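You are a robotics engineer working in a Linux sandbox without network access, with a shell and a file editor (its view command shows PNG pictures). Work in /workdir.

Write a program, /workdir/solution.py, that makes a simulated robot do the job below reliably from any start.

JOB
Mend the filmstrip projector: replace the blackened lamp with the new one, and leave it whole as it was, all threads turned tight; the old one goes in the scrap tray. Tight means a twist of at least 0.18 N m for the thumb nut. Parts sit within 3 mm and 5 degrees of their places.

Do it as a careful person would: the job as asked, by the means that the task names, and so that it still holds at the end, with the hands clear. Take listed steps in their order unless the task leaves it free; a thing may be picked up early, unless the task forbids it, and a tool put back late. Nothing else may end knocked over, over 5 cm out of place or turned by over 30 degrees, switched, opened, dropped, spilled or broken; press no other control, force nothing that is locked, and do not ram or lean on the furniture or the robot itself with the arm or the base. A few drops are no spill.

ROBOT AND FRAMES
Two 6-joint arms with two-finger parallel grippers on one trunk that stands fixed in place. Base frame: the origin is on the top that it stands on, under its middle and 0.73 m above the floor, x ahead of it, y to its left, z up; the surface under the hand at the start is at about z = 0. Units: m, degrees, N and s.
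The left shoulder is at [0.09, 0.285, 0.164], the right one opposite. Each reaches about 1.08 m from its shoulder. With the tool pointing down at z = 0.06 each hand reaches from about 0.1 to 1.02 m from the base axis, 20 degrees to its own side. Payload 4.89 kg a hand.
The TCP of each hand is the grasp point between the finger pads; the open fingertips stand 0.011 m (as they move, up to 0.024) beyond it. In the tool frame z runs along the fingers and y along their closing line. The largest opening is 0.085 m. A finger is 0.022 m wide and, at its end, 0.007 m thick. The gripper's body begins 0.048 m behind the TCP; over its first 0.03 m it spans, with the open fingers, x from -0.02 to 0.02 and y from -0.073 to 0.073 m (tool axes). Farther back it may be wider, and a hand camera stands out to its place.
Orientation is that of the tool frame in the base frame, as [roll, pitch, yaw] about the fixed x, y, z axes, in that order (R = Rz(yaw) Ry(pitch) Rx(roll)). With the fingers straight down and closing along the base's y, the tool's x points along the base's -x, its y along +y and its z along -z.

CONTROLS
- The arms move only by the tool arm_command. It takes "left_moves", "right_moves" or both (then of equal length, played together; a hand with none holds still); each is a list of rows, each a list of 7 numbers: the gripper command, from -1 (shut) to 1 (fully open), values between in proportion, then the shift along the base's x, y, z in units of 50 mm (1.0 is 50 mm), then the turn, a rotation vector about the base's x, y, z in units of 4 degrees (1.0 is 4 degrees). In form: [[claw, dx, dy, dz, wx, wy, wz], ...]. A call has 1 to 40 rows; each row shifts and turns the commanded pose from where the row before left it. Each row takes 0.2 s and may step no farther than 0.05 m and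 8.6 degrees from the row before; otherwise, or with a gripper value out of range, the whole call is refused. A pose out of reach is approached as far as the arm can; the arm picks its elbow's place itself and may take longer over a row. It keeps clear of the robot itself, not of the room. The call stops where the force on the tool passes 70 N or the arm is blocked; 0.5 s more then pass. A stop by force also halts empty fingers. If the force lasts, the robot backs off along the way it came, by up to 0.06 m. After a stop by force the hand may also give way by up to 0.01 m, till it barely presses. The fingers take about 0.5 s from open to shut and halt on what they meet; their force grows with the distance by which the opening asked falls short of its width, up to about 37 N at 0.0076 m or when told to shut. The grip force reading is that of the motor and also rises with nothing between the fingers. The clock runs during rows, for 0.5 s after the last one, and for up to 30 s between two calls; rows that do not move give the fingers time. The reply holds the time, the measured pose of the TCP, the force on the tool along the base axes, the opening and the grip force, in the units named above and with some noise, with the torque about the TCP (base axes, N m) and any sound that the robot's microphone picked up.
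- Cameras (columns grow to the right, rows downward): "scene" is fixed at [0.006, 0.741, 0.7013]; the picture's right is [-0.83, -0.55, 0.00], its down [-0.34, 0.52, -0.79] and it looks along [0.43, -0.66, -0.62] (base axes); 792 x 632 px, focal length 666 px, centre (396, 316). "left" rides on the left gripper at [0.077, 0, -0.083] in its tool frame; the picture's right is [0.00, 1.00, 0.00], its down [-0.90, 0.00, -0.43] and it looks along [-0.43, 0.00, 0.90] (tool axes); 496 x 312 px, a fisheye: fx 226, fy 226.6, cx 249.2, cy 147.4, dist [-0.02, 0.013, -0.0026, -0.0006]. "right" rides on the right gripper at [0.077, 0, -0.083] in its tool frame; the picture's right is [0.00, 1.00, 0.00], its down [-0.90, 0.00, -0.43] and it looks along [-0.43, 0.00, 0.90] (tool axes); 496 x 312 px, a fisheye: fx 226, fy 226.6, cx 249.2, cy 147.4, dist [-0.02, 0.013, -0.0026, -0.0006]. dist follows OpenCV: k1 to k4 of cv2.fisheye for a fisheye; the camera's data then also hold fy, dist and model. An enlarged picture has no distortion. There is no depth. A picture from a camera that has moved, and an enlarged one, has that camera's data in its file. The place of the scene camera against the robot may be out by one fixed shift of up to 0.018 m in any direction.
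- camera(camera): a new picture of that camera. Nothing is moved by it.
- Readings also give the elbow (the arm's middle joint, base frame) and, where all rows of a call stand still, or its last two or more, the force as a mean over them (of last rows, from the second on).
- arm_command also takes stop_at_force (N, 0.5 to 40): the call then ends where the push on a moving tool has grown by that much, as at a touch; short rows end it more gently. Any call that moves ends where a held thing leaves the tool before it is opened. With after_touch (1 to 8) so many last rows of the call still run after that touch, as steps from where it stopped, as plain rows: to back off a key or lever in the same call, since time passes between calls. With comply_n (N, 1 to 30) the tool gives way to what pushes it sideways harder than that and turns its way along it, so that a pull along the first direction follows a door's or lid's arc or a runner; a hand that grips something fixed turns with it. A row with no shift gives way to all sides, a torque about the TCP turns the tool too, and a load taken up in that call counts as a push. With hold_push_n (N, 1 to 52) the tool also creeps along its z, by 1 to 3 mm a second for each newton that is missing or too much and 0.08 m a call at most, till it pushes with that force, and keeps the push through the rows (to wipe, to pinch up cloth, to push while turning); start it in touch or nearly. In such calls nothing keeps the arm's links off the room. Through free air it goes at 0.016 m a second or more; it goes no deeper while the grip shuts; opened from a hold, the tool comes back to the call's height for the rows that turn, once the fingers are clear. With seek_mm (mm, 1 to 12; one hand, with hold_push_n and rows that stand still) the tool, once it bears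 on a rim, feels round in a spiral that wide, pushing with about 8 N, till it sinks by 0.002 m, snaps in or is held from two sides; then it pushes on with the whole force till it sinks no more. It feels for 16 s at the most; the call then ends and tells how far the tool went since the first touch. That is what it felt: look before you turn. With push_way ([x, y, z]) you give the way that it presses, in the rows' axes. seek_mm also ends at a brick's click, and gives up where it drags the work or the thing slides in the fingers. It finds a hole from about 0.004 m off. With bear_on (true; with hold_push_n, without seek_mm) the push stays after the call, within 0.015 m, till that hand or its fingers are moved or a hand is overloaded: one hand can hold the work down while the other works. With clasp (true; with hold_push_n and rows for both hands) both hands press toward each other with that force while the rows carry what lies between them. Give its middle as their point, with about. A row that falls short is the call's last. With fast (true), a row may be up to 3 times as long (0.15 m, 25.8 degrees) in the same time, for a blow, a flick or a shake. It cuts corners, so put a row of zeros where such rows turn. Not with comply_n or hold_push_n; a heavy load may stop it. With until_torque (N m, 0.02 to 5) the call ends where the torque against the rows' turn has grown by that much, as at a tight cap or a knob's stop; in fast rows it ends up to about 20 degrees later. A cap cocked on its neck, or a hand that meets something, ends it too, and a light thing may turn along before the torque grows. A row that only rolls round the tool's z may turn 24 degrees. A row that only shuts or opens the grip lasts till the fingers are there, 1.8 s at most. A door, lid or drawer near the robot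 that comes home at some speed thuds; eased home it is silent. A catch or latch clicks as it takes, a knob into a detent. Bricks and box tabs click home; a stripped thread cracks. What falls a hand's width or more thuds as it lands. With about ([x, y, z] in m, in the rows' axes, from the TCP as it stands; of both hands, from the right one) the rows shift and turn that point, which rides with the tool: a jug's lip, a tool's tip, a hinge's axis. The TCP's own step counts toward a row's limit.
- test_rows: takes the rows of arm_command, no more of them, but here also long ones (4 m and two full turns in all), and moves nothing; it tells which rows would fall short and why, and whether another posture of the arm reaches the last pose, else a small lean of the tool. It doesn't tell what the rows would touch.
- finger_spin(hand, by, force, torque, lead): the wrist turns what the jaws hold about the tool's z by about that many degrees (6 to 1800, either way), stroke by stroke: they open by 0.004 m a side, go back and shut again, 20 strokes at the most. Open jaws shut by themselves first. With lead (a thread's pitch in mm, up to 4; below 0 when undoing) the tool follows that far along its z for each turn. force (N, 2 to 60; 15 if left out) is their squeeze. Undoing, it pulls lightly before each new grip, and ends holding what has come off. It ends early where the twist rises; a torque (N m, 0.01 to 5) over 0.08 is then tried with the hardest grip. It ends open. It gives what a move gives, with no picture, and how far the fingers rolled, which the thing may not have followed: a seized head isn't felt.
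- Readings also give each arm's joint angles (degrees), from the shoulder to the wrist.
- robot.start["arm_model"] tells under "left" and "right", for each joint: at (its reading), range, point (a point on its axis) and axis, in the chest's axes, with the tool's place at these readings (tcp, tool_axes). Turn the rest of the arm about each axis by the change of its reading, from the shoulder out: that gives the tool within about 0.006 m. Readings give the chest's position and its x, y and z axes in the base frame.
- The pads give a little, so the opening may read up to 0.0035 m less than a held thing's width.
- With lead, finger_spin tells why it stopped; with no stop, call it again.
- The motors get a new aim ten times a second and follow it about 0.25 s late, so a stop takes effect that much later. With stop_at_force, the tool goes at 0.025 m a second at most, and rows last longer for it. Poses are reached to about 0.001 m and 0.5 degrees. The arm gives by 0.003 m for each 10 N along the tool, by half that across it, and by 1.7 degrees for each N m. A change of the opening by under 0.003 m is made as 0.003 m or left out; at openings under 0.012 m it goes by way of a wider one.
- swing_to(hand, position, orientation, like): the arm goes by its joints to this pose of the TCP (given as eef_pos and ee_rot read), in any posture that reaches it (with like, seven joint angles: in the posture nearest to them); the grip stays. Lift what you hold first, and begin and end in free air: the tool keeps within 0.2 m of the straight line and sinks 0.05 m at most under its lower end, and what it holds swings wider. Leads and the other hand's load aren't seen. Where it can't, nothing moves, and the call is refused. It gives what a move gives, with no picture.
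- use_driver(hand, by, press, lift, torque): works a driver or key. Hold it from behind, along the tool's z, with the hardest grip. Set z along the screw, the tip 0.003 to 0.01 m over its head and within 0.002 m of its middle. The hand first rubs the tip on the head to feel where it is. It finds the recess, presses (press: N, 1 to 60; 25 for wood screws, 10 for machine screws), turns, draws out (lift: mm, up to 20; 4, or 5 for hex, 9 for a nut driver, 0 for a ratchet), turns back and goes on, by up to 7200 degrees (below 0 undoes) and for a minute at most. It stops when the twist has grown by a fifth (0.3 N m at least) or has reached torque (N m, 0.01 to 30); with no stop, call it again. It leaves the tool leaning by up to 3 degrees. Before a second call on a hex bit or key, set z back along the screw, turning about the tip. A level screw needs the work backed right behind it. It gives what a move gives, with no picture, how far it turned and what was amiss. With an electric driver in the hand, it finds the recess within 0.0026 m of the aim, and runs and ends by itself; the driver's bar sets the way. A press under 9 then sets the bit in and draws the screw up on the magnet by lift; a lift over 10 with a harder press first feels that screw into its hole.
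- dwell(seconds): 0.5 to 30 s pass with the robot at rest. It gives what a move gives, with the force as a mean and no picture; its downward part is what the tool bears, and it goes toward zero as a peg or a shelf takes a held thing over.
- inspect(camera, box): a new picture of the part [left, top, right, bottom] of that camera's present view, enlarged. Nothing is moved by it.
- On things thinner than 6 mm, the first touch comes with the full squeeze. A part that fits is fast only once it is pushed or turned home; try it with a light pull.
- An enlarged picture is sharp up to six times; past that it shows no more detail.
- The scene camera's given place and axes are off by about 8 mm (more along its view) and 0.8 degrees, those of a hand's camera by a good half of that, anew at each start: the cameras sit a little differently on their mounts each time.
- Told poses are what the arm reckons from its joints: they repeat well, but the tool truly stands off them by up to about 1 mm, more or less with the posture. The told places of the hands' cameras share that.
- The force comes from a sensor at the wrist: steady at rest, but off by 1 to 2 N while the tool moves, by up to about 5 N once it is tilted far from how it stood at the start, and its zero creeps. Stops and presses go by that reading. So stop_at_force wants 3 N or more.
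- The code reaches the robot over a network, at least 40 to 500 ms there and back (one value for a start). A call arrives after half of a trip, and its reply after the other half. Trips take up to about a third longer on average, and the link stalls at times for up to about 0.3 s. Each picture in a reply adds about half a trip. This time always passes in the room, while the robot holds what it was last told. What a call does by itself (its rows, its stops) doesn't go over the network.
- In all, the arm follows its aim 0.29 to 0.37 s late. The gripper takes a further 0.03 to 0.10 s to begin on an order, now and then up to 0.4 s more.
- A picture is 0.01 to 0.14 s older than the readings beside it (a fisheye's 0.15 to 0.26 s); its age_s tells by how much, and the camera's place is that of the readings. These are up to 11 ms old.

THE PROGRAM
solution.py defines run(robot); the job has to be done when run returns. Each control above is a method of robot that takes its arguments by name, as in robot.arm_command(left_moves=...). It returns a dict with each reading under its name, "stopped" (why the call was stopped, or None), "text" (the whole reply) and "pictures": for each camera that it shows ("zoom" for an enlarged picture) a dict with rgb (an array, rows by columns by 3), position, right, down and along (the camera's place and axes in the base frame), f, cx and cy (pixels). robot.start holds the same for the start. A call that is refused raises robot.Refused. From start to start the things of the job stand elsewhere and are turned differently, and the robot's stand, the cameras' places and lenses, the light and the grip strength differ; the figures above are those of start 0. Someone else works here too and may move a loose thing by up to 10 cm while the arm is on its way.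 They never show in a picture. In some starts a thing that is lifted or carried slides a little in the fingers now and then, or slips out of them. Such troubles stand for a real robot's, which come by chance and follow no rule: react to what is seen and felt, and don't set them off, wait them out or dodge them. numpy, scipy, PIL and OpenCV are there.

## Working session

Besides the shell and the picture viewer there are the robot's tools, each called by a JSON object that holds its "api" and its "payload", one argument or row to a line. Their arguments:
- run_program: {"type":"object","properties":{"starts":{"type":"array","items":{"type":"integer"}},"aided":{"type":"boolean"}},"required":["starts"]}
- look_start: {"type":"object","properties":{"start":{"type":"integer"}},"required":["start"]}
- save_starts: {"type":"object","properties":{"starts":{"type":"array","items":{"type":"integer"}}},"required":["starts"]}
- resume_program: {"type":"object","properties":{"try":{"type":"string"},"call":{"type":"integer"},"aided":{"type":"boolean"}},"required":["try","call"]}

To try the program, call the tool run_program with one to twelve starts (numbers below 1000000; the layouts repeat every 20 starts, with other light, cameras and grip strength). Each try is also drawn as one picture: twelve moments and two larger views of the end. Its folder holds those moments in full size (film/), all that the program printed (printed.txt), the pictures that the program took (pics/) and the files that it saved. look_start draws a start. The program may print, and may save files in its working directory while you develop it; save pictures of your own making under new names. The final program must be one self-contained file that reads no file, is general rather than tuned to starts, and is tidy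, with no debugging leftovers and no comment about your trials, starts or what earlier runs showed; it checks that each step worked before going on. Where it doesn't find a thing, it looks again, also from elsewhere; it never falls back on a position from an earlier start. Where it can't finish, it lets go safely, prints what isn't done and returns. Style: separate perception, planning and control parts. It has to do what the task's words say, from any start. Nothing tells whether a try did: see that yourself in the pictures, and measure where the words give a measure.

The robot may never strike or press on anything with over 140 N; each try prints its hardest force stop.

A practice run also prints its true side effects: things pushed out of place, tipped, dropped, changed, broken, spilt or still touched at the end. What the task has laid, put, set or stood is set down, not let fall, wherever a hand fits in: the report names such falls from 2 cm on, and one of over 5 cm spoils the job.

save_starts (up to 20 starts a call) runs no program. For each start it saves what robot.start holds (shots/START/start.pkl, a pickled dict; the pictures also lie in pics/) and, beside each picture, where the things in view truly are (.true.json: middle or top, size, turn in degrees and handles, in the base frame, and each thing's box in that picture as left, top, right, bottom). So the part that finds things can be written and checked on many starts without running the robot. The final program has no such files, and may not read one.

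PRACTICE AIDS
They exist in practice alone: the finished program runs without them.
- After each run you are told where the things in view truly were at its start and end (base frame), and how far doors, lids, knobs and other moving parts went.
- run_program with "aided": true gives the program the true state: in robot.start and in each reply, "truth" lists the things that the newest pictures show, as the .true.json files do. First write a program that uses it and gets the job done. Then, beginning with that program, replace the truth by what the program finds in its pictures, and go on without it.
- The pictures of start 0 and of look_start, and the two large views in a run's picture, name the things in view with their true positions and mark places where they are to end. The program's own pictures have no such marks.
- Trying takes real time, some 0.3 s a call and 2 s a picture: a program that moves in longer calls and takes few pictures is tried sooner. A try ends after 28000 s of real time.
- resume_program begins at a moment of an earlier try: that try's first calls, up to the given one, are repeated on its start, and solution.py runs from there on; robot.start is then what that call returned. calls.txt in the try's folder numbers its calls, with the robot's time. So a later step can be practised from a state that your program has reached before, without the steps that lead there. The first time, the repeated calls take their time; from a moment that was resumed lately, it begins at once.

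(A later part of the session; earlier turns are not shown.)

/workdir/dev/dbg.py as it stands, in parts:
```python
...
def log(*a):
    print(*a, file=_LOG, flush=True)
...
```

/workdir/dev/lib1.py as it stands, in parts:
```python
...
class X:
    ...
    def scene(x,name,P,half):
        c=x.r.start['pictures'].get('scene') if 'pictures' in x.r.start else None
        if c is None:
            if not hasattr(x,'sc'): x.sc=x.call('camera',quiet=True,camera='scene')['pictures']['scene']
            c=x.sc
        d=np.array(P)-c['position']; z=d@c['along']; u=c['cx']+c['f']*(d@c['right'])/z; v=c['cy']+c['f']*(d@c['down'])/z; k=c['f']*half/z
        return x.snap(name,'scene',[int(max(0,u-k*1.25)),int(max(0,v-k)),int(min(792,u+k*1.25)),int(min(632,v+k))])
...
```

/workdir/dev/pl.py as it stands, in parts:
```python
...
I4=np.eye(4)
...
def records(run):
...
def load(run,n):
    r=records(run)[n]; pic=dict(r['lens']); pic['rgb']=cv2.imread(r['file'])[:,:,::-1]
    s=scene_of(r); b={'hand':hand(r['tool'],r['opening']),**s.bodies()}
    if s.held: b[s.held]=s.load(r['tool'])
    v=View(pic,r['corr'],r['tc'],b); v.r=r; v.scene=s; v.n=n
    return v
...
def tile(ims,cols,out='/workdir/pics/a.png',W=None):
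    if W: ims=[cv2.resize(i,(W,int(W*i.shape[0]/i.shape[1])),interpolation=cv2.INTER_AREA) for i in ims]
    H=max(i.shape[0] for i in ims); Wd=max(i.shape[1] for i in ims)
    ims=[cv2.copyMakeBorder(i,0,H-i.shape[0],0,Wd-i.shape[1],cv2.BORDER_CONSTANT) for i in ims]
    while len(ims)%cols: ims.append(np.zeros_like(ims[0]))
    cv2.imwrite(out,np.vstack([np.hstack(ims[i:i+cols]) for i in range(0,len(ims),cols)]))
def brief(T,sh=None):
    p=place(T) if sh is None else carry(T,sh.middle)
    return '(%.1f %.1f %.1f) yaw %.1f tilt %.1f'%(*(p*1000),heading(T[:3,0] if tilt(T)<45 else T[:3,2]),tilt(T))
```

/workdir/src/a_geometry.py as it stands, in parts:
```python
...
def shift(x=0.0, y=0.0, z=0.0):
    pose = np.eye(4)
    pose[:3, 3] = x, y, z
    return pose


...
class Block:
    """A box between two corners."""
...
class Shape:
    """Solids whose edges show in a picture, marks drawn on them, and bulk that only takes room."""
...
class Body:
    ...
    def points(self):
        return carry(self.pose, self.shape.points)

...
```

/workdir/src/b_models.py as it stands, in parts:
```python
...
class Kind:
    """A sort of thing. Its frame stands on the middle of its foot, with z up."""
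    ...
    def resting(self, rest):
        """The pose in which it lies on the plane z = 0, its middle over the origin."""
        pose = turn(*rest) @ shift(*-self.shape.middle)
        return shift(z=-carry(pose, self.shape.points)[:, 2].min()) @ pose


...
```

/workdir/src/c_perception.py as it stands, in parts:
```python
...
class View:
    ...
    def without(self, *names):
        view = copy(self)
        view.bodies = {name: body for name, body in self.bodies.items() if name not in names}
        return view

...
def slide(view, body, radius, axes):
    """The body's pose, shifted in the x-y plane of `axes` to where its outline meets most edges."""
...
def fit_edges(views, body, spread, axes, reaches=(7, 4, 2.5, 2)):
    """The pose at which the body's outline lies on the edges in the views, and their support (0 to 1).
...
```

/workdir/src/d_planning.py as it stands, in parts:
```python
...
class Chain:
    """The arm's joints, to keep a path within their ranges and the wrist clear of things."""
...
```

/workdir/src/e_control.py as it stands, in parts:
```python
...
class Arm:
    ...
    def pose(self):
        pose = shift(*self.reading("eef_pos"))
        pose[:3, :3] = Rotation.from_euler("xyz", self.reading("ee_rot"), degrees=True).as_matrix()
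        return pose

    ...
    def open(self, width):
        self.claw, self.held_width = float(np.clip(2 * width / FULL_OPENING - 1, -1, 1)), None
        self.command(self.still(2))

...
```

```bash
cd /workdir && cat > dev/lg.sh <<'E'
#!/bin/bash
# lg.sh RUN [from] [to] : log without plain moves (A=1 keeps them)
f=$(ls -d /workdir/runs/$1*|head -1)/log.txt
sed -e 's/head pan, tilt: \[[^]]*\] *//' $f | { if [ -n "$A" ]; then cat; else grep -v '^[0-9]* arm.*w 0.0[0-9]* *$'; fi; } | sed -e 's/stopped in row [0-9]* (left hand): the force on the tool changed by as much as was asked.*/TOUCH/' -e 's/true yaw //' -e 's/the commanded pose.*//' -e 's/test left hand would fall short: row [0-9, ]*(row [0-9]*: \([^;]*\);.*/test \1/' -e "s/{'stop_at_force': \([0-9.]*\)}/f\1/" -e 's/, /,/g' | cut -c1-${W:-200} | sed -n "${2:-1},${3:-\$}p"
E
dev/lg.sh 020_start3 | grep -n -B9 -A14 FAIL | cut -d- -f2- | cut -c1-190
```

```text
   measure 268 first nut True sup 0.67 (215.8 128.0 0.1) yaw -13.7 tilt 0.5 moved [-0.3  0.2  0. ] ERR [-1.2  1.   0.1] -102.0 tilt 0 0.0s
   measure 269 projector True sup 0.57 (328.7 120.8 0.2) yaw -0.1 tilt 0.1 moved [-0.6  0.6 -0. ] ERR [-1.3  0.7  0.1] -90.0 tilt 0 0.3s
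   load 270 new lamp True sup 0.57 moved [ 0.1  0.1 -0.3] [ 0.  -0.8  0. ] ERR [-0.9  0.1  0.4] 14.0 tilt 0 0.1s
   measure 273 projector True sup 0.57 (329.1 120.5 0.2) yaw -0.1 tilt 0.1 moved [ 0.4 -0.3 -0. ] ERR [-0.8  0.4  0.1] -90.0 tilt 0 0.4s
   load 274 new lamp True sup 0.54 moved [-0.1 -0.   0.4] [0.  0.8 0. ] ERR [-0.1  0.1  0.5] 14.0 tilt 1 0.1s
275 arm 829.1 l [0.3305,0.1206,0.1127] [179.8,-0.1,179.6] F [0.7,-0.4,0.0] w 0.0241 f5.0
277 arm 832.7 l [0.3305,0.1202,0.0992] [179.6,-0.6,-179.9] F [0.7,-0.5,0.9] w 0.0241 f5.0 TOUCH
278 arm 835.7 l [0.3306,0.1199,0.0982] [179.7,-0.4,-179.9] F [-3.9,4.0,20.8] w 0.0241 {'hold_push_n': 22,'push_way': [0,0,-1]} heard: snap
   measure 282 new lamp False sup 0.40 (329.7 120.6 42.3) yaw 3.8 tilt 0.1 moved [0.6 0.2 0.1] ERR [-0.2  0.6  0.3] 14.0 tilt 0 0.1s
120:!! FAIL Lost the projector could not be seen in place ['install','locate']
   find projector True [(289,0.72)] ('(329.1 120.6 -0.7) yaw -0.1 tilt 0.1','ERR [-1.   0.5 -0.7] -90.0 tilt 0') 1.0s
== 12 fit the chimney after call 289 cpu 21
   measure 294 first nut True sup 0.77 (215.6 127.6 0.1) yaw -17.0 tilt 0.5 moved [-0.1 -0.4  0. ] ERR [-1.3  0.6  0.1] -102.0 tilt 0 0.0s
   measure 296 chimney True sup 0.83 (280.2 224.3 0.1) yaw 0.0 tilt 0.1 moved [-0.4  0.   0.1] ERR [0.2 0.2 0.1] -90.0 tilt 0 0.1s
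298 arm 869.0 l [0.2805,0.2245,0.082] [-179.9,-0.1,-179.9] F [0.7,0.4,0.5] w 0.0619 f6
   load 301 chimney True sup 0.79 moved [ 0.2  0.2 -0.7] [-0.1  0.  -0. ] ERR [-0.4  0.   1.5] -90.0 tilt 0 0.1s
   measure 305 first nut True sup 0.67 (215.8 128.1 0.1) yaw -13.8 tilt 0.5 moved [0.2 0.5 0. ] ERR [-1.1  1.1  0.1] -102.0 tilt 0 0.0s
   measure 306 projector True sup 0.55 (329.0 121.0 -0.5) yaw -0.1 tilt 0.1 moved [-0.   0.4  0.2] ERR [-1.   0.8 -0.6] -90.0 tilt 0 0.4s
   load 307 chimney True sup 0.72 moved [ 0.  0. -0.] [-0.  0. -0.] ERR [0.3 0.5 1.4] -90.0 tilt 0 0.1s
   measure 310 projector True sup 0.61 (329.1 120.9 -0.4) yaw 0.0 tilt 0.2 moved [ 0.1 -0.1  0.1] ERR [-0.8  0.7 -0.5] -90.0 tilt 0 0.4s
   load 311 chimney True sup 0.70 moved [-0.  0.  0.] [-0. -0.  0.] ERR [0.1 0.4 1.4] -90.0 tilt 0 0.1s
312 arm 892.5 l [0.3295,0.1201,0.1295] [-180.0,0.2,-179.9] F [0.9,0.0,-0.7] w 0.0439 f5.0
314 arm 895.9 l [0.3299,0.1205,0.1179] [180.0,0.2,-179.9] F [0.6,0.0,0.9] w 0.0439 f5.0 TOUCH
   measure 317 chimney True sup 0.72 (330.1 121.2 35.6) yaw 2.1 tilt 0.2 moved [0.9 0.4 0. ] ERR [ 0.1  0.1 -0.4] -90.0 tilt 0 0.1s
== 13 fit the clamp bar after call 317 cpu 23
   measure 323 clamp bar False sup 0.02 (183.3 18.4 -0.0) yaw 1.0 tilt 0.2 moved [-1.2  2.  -0. ] ERR [ 39.3 -31.6  -1. ] -89.0 tilt 0 0.1s
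137:!! FAIL Lost the clamp bar could not be seen in place ['install','take_upright','take','reach_for','locate']
   measure 329 clamp bar False sup 0.03 (181.1 19.1 -0.0) yaw -0.4 tilt 0.2 moved [-3.5  2.8  0. ] ERR [ 37.  -30.9  -1. ] -89.0 tilt 0 0.1s
   find clamp bar True [(331,0.67)] ('(141.0 51.1 -3.2) yaw 0.5 tilt 0.0','ERR [-3.   1.1 -4.2] -89.0 tilt 0') 0.1s
   measure 334 clamp bar True sup 0.71 (144.9 50.0 -1.8) yaw 0.4 tilt 2.2 moved [ 3.9 -1.1  1.3] ERR [ 0.6 -0.  -2.8] -89.0 tilt 0 0.0s
   measure 337 clamp bar True sup 0.60 (143.6 50.1 1.4) yaw 0.3 tilt 0.6 moved [-1.4  0.1  3.2] ERR [-0.5  0.1  0.4] -89.0 tilt 0 0.1s
   measure 343 clamp bar True sup 0.67 (143.7 49.9 1.3) yaw 0.2 tilt 0.6 moved [ 0.1 -0.1 -0.1] ERR [-0.4 -0.   0.3] -89.0 tilt 0 0.1s
345 arm 945.1 l [0.1433,0.0491,0.0324] [-179.6,0.1,180.0] F [1.2,0.3,0.6] w 0.0338 f6
   load 348 clamp bar True sup 0.59 moved [-1.   0.1  0.5] [-0.   0.4  0.3] ERR [ 1.4  0.6 -0.3] -90.0 tilt 0 0.1s
   measure 352 first nut True sup 0.69 (215.9 127.7 0.1) yaw -13.3 tilt 0.5 moved [ 0.1 -0.4  0. ] ERR [-1.   0.7  0.1] -102.0 tilt 0 0.0s
   measure 353 projector True sup 0.54 (329.3 120.4 -0.3) yaw -0.1 tilt 0.2 moved [ 0.2 -0.5  0.1] ERR [-0.8  0.1 -0.5] -90.0 tilt 0 0.3s
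   load 354 clamp bar True sup 0.63 moved [ 0.3  0.  -0.3] [-0.  -0.1  0. ] ERR [ 0.9  0.  -0.4] -89.0 tilt 1 0.1s
   measure 357 projector True sup 0.58 (328.9 120.6 -0.2) yaw 0.1 tilt 0.2 moved [-0.3  0.2  0.1] ERR [-1.   0.3 -0.4] -90.0 tilt 0 0.4s
   load 358 clamp bar True sup 0.64 moved [-0.1  0.1 -0.1] [ 0.   0.  -0.1] ERR [0.8 0.  0.2] -89.0 tilt 1 0.1s
359 arm 963.5 l [0.3279,0.1192,0.1866] [-180.0,-0.3,180.0] F [1.0,0.2,-1.2] w 0.014 f5.0
361 arm 968.8 l [0.3291,0.1197,0.1439] [-180.0,-0.3,180.0] F [0.8,-0.2,-0.5] w 0.014 f5.0 TOUCH
```

```bash
cd /workdir && A=1 dev/lg.sh 020_start4 | sed -n '/== 13/,$p' | head -60 | cut -c1-190
```

```text
== 13 fit the clamp bar after call 307 cpu 25
309 arm 769.4 l [0.3284,0.1207,0.1736] [179.9,0.5,-179.7] F [-0.3,-0.5,0.5] w 0.0339 
310 arm 772.1 l [0.3444,0.3193,0.1737] [179.8,-0.2,-179.7] F [-0.2,-1.1,1.0] w 0.0339 
312 arm 774.1 l [0.345,0.3197,0.0861] [179.8,-0.1,-179.7] F [0.0,-0.6,0.8] w 0.0339 
   measure 313 clamp bar True sup 0.70 (344.5 319.4 0.0) yaw 0.3 tilt 0.2 moved [ 0.1 -0.2  0. ] ERR [ 0.5  0.4 -1. ] -90.0 tilt 0 0.0s
314 arm 775.9 l [0.3443,0.3192,0.0664] [-179.8,0.2,-179.7] F [0.1,-0.4,0.8] w 0.0339 
315 arm 778.4 l [0.3443,0.3189,0.031] [-179.8,0.2,-179.7] F [0.1,-0.7,1.2] w 0.0339 f6
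316 arm 780.0 l [0.3443,0.3189,0.031] [-179.8,0.2,-179.7] F [-0.2,-0.4,1.4] w 0.0139 
317 arm 781.8 l [0.344,0.3188,0.0611] [-179.8,0.2,-179.7] F [0.1,-0.6,0.5] w 0.0  stopped in row 6 (left hand): the held thing left the tool; 
!! FAIL Dropped the part slipped out of the fingers ['install','take_upright','take','lift','move','follow','command']
318 arm 783.1 l [0.3441,0.3188,0.0611] [-179.8,0.2,-179.7] F [0.0,-0.8,0.3] w 0.0119 
319 arm 785.5 l [0.3441,0.3189,0.1159] [-179.8,0.2,-179.7] F [0.0,-0.5,0.5] w 0.0119 
321 arm 791.0 l [0.3701,-0.0,0.3597] [179.9,-19.8,-179.9] F [0.6,-0.8,0.7] w 0.0119 
   measure 323 clamp bar False sup 0.19 (349.2 307.5 30.1) yaw 1.3 tilt 0.5 moved [  4.9 -11.2  -0. ] ERR [ 4.2 10.5 29.1] 91.0 tilt 107 0.0s
   find clamp bar False [(325,0.24),(326,0.2),(327,0.21)]  0.2s
   find clamp bar False [(328,0.17),(329,0.21),(330,0.14),(331,0.17)]  0.4s
333 arm 796.1 l [0.37,-0.1801,0.3599] [-179.8,-20.1,179.9] F [0.5,-0.7,0.7] w 0.0119 
   find clamp bar True [(335,0.29)] ('(344.6 309.3 0.5) yaw 4.8 tilt 0.0','ERR [-0.4 12.3 -0.5] 91.0 tilt 107') 0.1s
337 arm 803.2 l [0.3446,0.3093,0.1192] [179.9,-0.2,-179.9] F [0.0,-0.2,0.9] w 0.0119 
   measure 338 clamp bar False sup 0.13 (346.8 310.1 1.1) yaw 4.8 tilt 7.2 moved [2.1 0.8 0.5] ERR [ 1.4 12.2  0. ] 91.0 tilt 107 0.1s
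!! FAIL Lost the clamp bar could not be seen in place ['install','take_upright','take','reach_for','examine']
339 arm 804.8 l [0.3445,0.3093,0.1192] [179.9,-0.2,-179.9] F [0.2,-0.1,0.9] w 0.0241 
340 arm 807.1 l [0.3448,0.3096,0.1748] [179.9,-0.2,-179.9] F [0.0,-0.4,0.4] w 0.0241 
342 arm 812.2 l [0.3702,-0.0001,0.3594] [180.0,-19.9,179.7] F [0.8,0.0,0.7] w 0.0241 
   find clamp bar False [(345,0.2),(346,0.22),(347,0.17)]  0.2s
   find clamp bar False [(348,0.18),(349,0.2),(350,0.15),(351,0.17)]  0.4s
353 arm 816.9 l [0.3696,-0.1794,0.3603] [-179.9,-20.2,-179.9] F [0.8,0.0,0.6] w 0.0241 
   find clamp bar True [(355,0.25),(356,0.29)] ('(344.6 313.4 -1.1) yaw 1.7 tilt 0.1','ERR [-0.4 16.4 -2.1] 91.0 tilt 107') 0.2s
358 arm 824.2 l [0.3445,0.3133,0.1173] [179.9,0.2,-179.9] F [0.3,-0.4,1.0] w 0.0241 
   measure 359 clamp bar False sup 0.29 (345.7 306.8 -0.0) yaw 2.3 tilt 9.6 moved [ 1.1 -6.5  1.1] ERR [-0.4 10.4 -1.2] 91.0 tilt 107 0.1s
!! FAIL Lost the clamp bar could not be seen in place ['install','take_upright','take','reach_for','examine']
360 arm 825.8 l [0.3445,0.3134,0.1173] [179.9,0.2,-179.9] F [0.2,-0.2,0.6] w 0.036 
361 arm 828.1 l [0.3444,0.3137,0.1726] [179.9,0.2,-179.9] F [0.1,-0.5,0.4] w 0.036 
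363 arm 833.2 l [0.37,-0.0002,0.3598] [-179.9,-20.0,179.7] F [0.7,-0.2,0.6] w 0.036 
   find clamp bar False [(366,0.24),(367,0.19),(368,0.26)]  0.2s
   find clamp bar False [(369,0.14),(370,0.24),(371,0.15),(372,0.12)]  0.4s
374 arm 838.0 l [0.3698,-0.18,0.3601] [179.9,-20.0,-179.7] F [0.7,-0.3,0.8] w 0.036 
   find clamp bar True [(376,0.27),(377,0.31)] ('(344.7 313.3 -0.8) yaw 1.7 tilt 0.1','ERR [-0.3 16.3 -1.8] 91.0 tilt 107') 0.2s
379 arm 845.2 l [0.3445,0.3129,0.1177] [179.9,0.0,179.9] F [0.3,-0.2,1.0] w 0.036 
   measure 380 clamp bar False sup 0.29 (345.8 306.6 -1.7) yaw 1.9 tilt 6.4 moved [ 1.1 -6.7 -0.9] ERR [ 0.1 10.3 -2.8] 91.0 tilt 107 0.1s
!! FAIL Lost the clamp bar could not be seen in place ['install','take_upright','take','reach_for','examine']
381 arm 846.8 l [0.3444,0.3129,0.1177] [179.9,0.0,179.9] F [0.3,-0.3,0.8] w 0.0481 
382 arm 849.2 l [0.3444,0.3127,0.1726] [179.9,0.0,179.9] F [0.2,-0.4,0.5] w 0.0481 
384 arm 854.2 l [0.3697,0.0006,0.36] [180.0,-20.0,179.7] F [0.7,-0.1,0.6] w 0.0481 
   find clamp bar False [(387,0.2),(388,0.22),(389,0.24)]  0.2s
   find clamp bar False [(390,0.16),(391,0.21),(392,0.14),(393,0.12)]  0.4s
395 arm 859.2 l [0.3693,-0.1799,0.36] [-179.9,-20.3,-179.9] F [0.5,-0.3,0.7] w 0.0481 
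   find clamp bar True [(397,0.28)] ('(345.0 309.2 0.5) yaw -1.7 tilt 0.0','ERR [ 0.  12.2 -0.5] 91.0 tilt 107') 0.1s
399 arm 866.2 l [0.3459,0.31,0.1196] [179.7,0.0,-179.9] F [0.5,-0.4,0.8] w 0.0481 
   measure 400 clamp bar False sup 0.15 (351.3 309.4 0.3) yaw -1.2 tilt 3.8 moved [ 6.3  0.2 -0.2] ERR [ 6.4 11.9 -0.7] 91.0 tilt 107 0.0s
!! FAIL Lost the clamp bar could not be seen in place ['install','take_upright','take','reach_for','examine']
```

```bash
cd /workdir && python - <<'E'
exec(open('dev/pl.py').read())
R=records('020_start4')
ims=[cv2.imread(R[n]['file']) for n in (313,338,359)]
ims+=[cv2.imread(f'runs/020_start{k}/pics/000_scene.png') if os.path.exists(f'runs/020_start{k}/pics/000_scene.png') else cv2.imread(sorted(glob.glob(f'runs/020_start{k}/film/*'))[0]) for k in (0,1,4)]
tile(ims,3,W=520)
E
ls runs/020_start4 | grep -v '^o[0-9]' | head -30; ls shots | head -30
```

```text
calls.txt
film
film.png
log.txt
pics
printed.txt
solution.py
state00.pkl
state01.pkl
state02.pkl
state03.pkl
state04.pkl
state05.pkl
state06.pkl
state07.pkl
state08.pkl
state09.pkl
state10.pkl
state11.pkl
state12.pkl
state13.pkl
views.pkl
0
1
10
11
12
13
14
15
16
17
18
19
2
3
4
5
6
7
8
9
```

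View /workdir/pics/a.png

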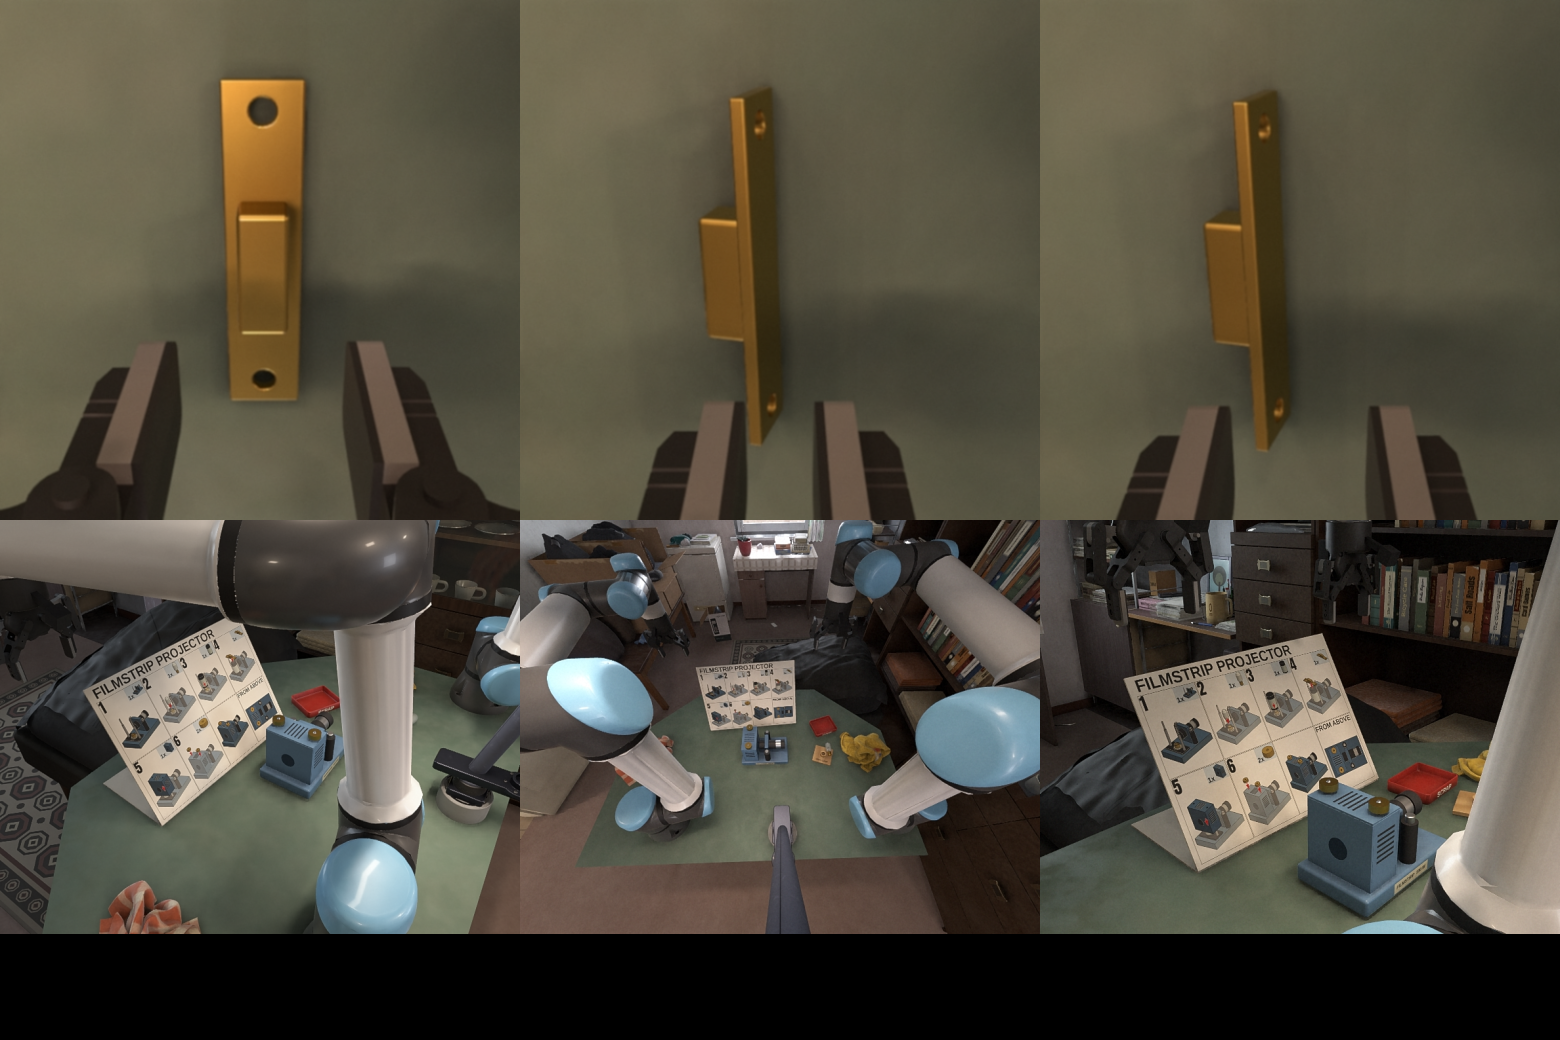

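```bash
cd /workdir && python - <<'E'
exec(open('dev/pl.py').read())
s=pickle.load(open('shots/1/start.pkl','rb'))
print(s['arm_model']['left']['range'], s['arm_model']['left']['at'])
c=Chain(s,'left'); print(c.points, c.axes)
vs=[load('020_start4',n).without('clamp bar') for n in (338,359,380,400)]
for t in (0.0025,0.003,0.0035,0.004):
  for top in (0.016,0.017,0.018):
    sh=Shape([Block(-0.05,0.05,-0.011,0.011,0,t),Block(-0.0175,0.0175,-0.007,0.007,t,top)])
    ang=90+np.degrees(np.arctan(0.004/(top-t)))
    best=None
    for sg in (1,-1):
        k=Kind(sh,[]); T=shift(0.345,0.297,0)@k.resting((sg*ang,0))
        T=slide(vs[0],Body(sh,T),0.01,I4)
        r=fit_edges(vs,Body(sh,T),(10,10,6,10,10,10),I4)
        if best is None or r[1]>best[1]: best=r
    print(t,top,'ang %.1f'%ang,'sup %.2f'%best[1],brief(best[0],sh))
E
grep -h "bar" runs/020_start4/log.txt | head -8 | cut -c1-200
```

```text
[[-170.0, 170.0], [-95.0, 112.0], [0.0, 0.0], [2.0, 164.0], [-66.0, 273.0], [-170.0, 170.0], [-175.0, 175.0]] [-12.22, 4.89, 0.01, 86.55, 91.45, 89.98, -12.24]
[[0.0601 0.4202 0.164 ]
 [0.0893 0.2853 0.164 ]
 [0.097  0.421  0.5875]
 [0.48   0.5039 0.5777]
 [0.5069 0.3798 0.5777]
 [0.6046 0.401  0.4777]] [[ 0.      0.     -1.    ]
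 [-0.2116  0.9774  0.    ]
 [-0.2116  0.9774  0.    ]
 [ 0.2116 -0.9774  0.    ]
 [ 0.9774  0.2116  0.0003]
 [-0.0003  0.0002  1.    ]]
0.0025 0.016 ang 106.5 sup 0.63 (344.5 297.1 11.1) yaw -88.7 tilt 106.1
0.0025 0.017 ang 105.4 sup 0.57 (346.5 296.8 4.5) yaw -87.4 tilt 106.8
0.0025 0.018 ang 104.5 sup 0.32 (347.4 296.5 3.0) yaw -88.3 tilt 104.9
0.003 0.016 ang 107.1 sup 0.70 (344.5 297.1 11.1) yaw -88.7 tilt 106.1
0.003 0.017 ang 105.9 sup 0.61 (344.6 297.0 10.7) yaw -88.6 tilt 106.2
0.003 0.018 ang 104.9 sup 0.37 (342.2 304.6 15.3) yaw 92.5 tilt 106.1
0.0035 0.016 ang 107.7 sup 0.78 (344.6 297.0 11.1) yaw -88.8 tilt 106.1
0.0035 0.017 ang 106.5 sup 0.70 (344.9 297.0 10.1) yaw -88.5 tilt 106.2
0.0035 0.018 ang 105.4 sup 0.69 (344.7 296.1 10.4) yaw -88.7 tilt 106.2
0.004 0.016 ang 108.4 sup 0.73 (344.5 297.1 11.1) yaw -88.8 tilt 106.0
0.004 0.017 ang 107.1 sup 0.73 (346.7 296.8 4.0) yaw -87.2 tilt 106.6
0.004 0.018 ang 105.9 sup 0.67 (345.5 296.0 7.5) yaw -88.0 tilt 106.2
== 8 take the clamp bar off after call 186 cpu 18
   measure 192 clamp bar True sup 0.71 (329.5 120.6 112.3) yaw 0.2 tilt 0.0 moved [0.4 0.2 0. ] ERR [0.5 0.6 0.3] true yaw -90.0 tilt 0 0.1s
   load 197 clamp bar True sup 0.63 moved [-0.6  0.  -0. ] [-0.  -0.  -0.2] ERR [ 0.4  0.6 -0.1] true yaw -90.0 tilt 0 0.1s
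   load 202 clamp bar True sup 0.62 moved [ 0.1 -0.1 -0.4] [ 0.  -0.3  0.1] ERR [0.2 0.3 0.4] true yaw -90.0 tilt 0 0.1s
   measure 207 clamp bar True sup 0.70 (344.4 319.6 0.0) yaw 0.3 tilt 0.2 moved [-0.4  0.2  0. ] ERR [ 0.4  0.6 -1. ] true yaw -90.0 tilt 0 0.0s
== 13 fit the clamp bar after call 307 cpu 25
   measure 313 clamp bar True sup 0.70 (344.5 319.4 0.0) yaw 0.3 tilt 0.2 moved [ 0.1 -0.2  0. ] ERR [ 0.5  0.4 -1. ] true yaw -90.0 tilt 0 0.0s
   measure 323 clamp bar False sup 0.19 (349.2 307.5 30.1) yaw 1.3 tilt 0.5 moved [  4.9 -11.2  -0. ] ERR [ 4.2 10.5 29.1] true yaw 91.0 tilt 107 0.0s
```

```bash
cd /workdir && python - <<'E'
exec(open('dev/pl.py').read())
vs=[load('020_start4',n).without('clamp bar') for n in (338,359,380,400)]
ups=[[load('020_start4',n).without('clamp bar') for n in ns] for ns in ((207,313),)]+[[load('020_start3',n).without('clamp bar') for n in (334,337,343)]]
P0=[load('020_start4',313).scene.poses['clamp bar'],load('020_start3',343).scene.poses['clamp bar']]
sh=Shape([Block(-0.05,0.05,-0.011,0.011,0,.0035),Block(-0.0175,0.0175,-0.007,0.007,.0035,.016)])
T0=max((fit_edges(vs,Body(sh,slide(vs[0],Body(sh,shift(0.345,0.297,0)@Kind(sh,[]).resting((sg*107,0))),0.01,I4)),(10,10,6,10,10,10),I4) for sg in (1,-1)),key=lambda r:r[1])[0]
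for t in (0.003,0.0035,0.004):
  for top in (0.0155,0.016,0.0165,0.017):
   for L in (0.0175,0.018,):
    sh=Shape([Block(-0.05,0.05,-0.011,0.011,0,t),Block(-L,L,-0.007,0.007,t,top)])
    r=fit_edges(vs,Body(sh,T0),(2,2,2,3,3,3),I4,(2.5,2,2,2))
    u=[fit_edges(v,Body(sh,P),(2,2,1,1,1,3),I4,(4,2.5,2,2)) for v,P in zip(ups,P0)]
    print(t,top,L,'sup %.2f'%r[1],'low %.1f'%(1000*Body(sh,r[0]).points[:,2].min()),['%.2f z%.1f'%(s,1000*p[2,3]) for p,s in u])
E
```

```text
0.003 0.0155 0.0175 sup 0.68 low 3.1 ['0.75 z-0.3', '0.63 z1.0']
0.003 0.0155 0.018 sup 0.65 low 0.8 ['0.72 z0.7', '0.64 z0.7']
0.003 0.016 0.0175 sup 0.69 low 1.2 ['0.72 z-0.0', '0.62 z1.1']
0.003 0.016 0.018 sup 0.69 low 0.9 ['0.73 z0.3', '0.61 z1.0']
0.003 0.0165 0.0175 sup 0.65 low 0.8 ['0.72 z0.4', '0.63 z1.2']
0.003 0.0165 0.018 sup 0.67 low -0.2 ['0.72 z0.1', '0.61 z1.1']
0.003 0.017 0.0175 sup 0.61 low 1.1 ['0.72 z0.2', '0.64 z1.1']
0.003 0.017 0.018 sup 0.61 low 0.5 ['0.71 z0.0', '0.63 z0.9']
0.0035 0.0155 0.0175 sup 0.74 low 2.8 ['0.77 z-0.5', '0.64 z0.6']
0.0035 0.0155 0.018 sup 0.73 low 0.7 ['0.74 z0.2', '0.64 z0.5']
0.0035 0.016 0.0175 sup 0.78 low 0.9 ['0.76 z-0.7', '0.61 z0.7']
0.0035 0.016 0.018 sup 0.77 low 0.9 ['0.74 z-0.0', '0.61 z0.7']
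0.0035 0.0165 0.0175 sup 0.74 low 0.3 ['0.75 z-0.7', '0.61 z0.8']
0.0035 0.0165 0.018 sup 0.76 low -0.9 ['0.74 z-0.4', '0.59 z0.7']
0.0035 0.017 0.0175 sup 0.69 low 0.7 ['0.73 z-0.3', '0.62 z0.8']
0.0035 0.017 0.018 sup 0.70 low 0.1 ['0.73 z-0.5', '0.59 z0.8']
0.004 0.0155 0.0175 sup 0.68 low 0.8 ['0.76 z-0.8', '0.62 z0.3']
0.004 0.0155 0.018 sup 0.69 low 0.2 ['0.72 z-0.0', '0.63 z0.5']
0.004 0.016 0.0175 sup 0.73 low 0.7 ['0.76 z-1.0', '0.61 z0.2']
0.004 0.016 0.018 sup 0.73 low 0.5 ['0.74 z-0.3', '0.62 z0.2']
0.004 0.0165 0.0175 sup 0.75 low -2.8 ['0.75 z-1.1', '0.59 z0.3']
0.004 0.0165 0.018 sup 0.76 low -2.1 ['0.74 z-0.5', '0.60 z0.2']
0.004 0.017 0.0175 sup 0.67 low -0.2 ['0.73 z-0.9', '0.61 z0.4']
0.004 0.017 0.018 sup 0.69 low -1.4 ['0.74 z-0.8', '0.60 z0.3']
```

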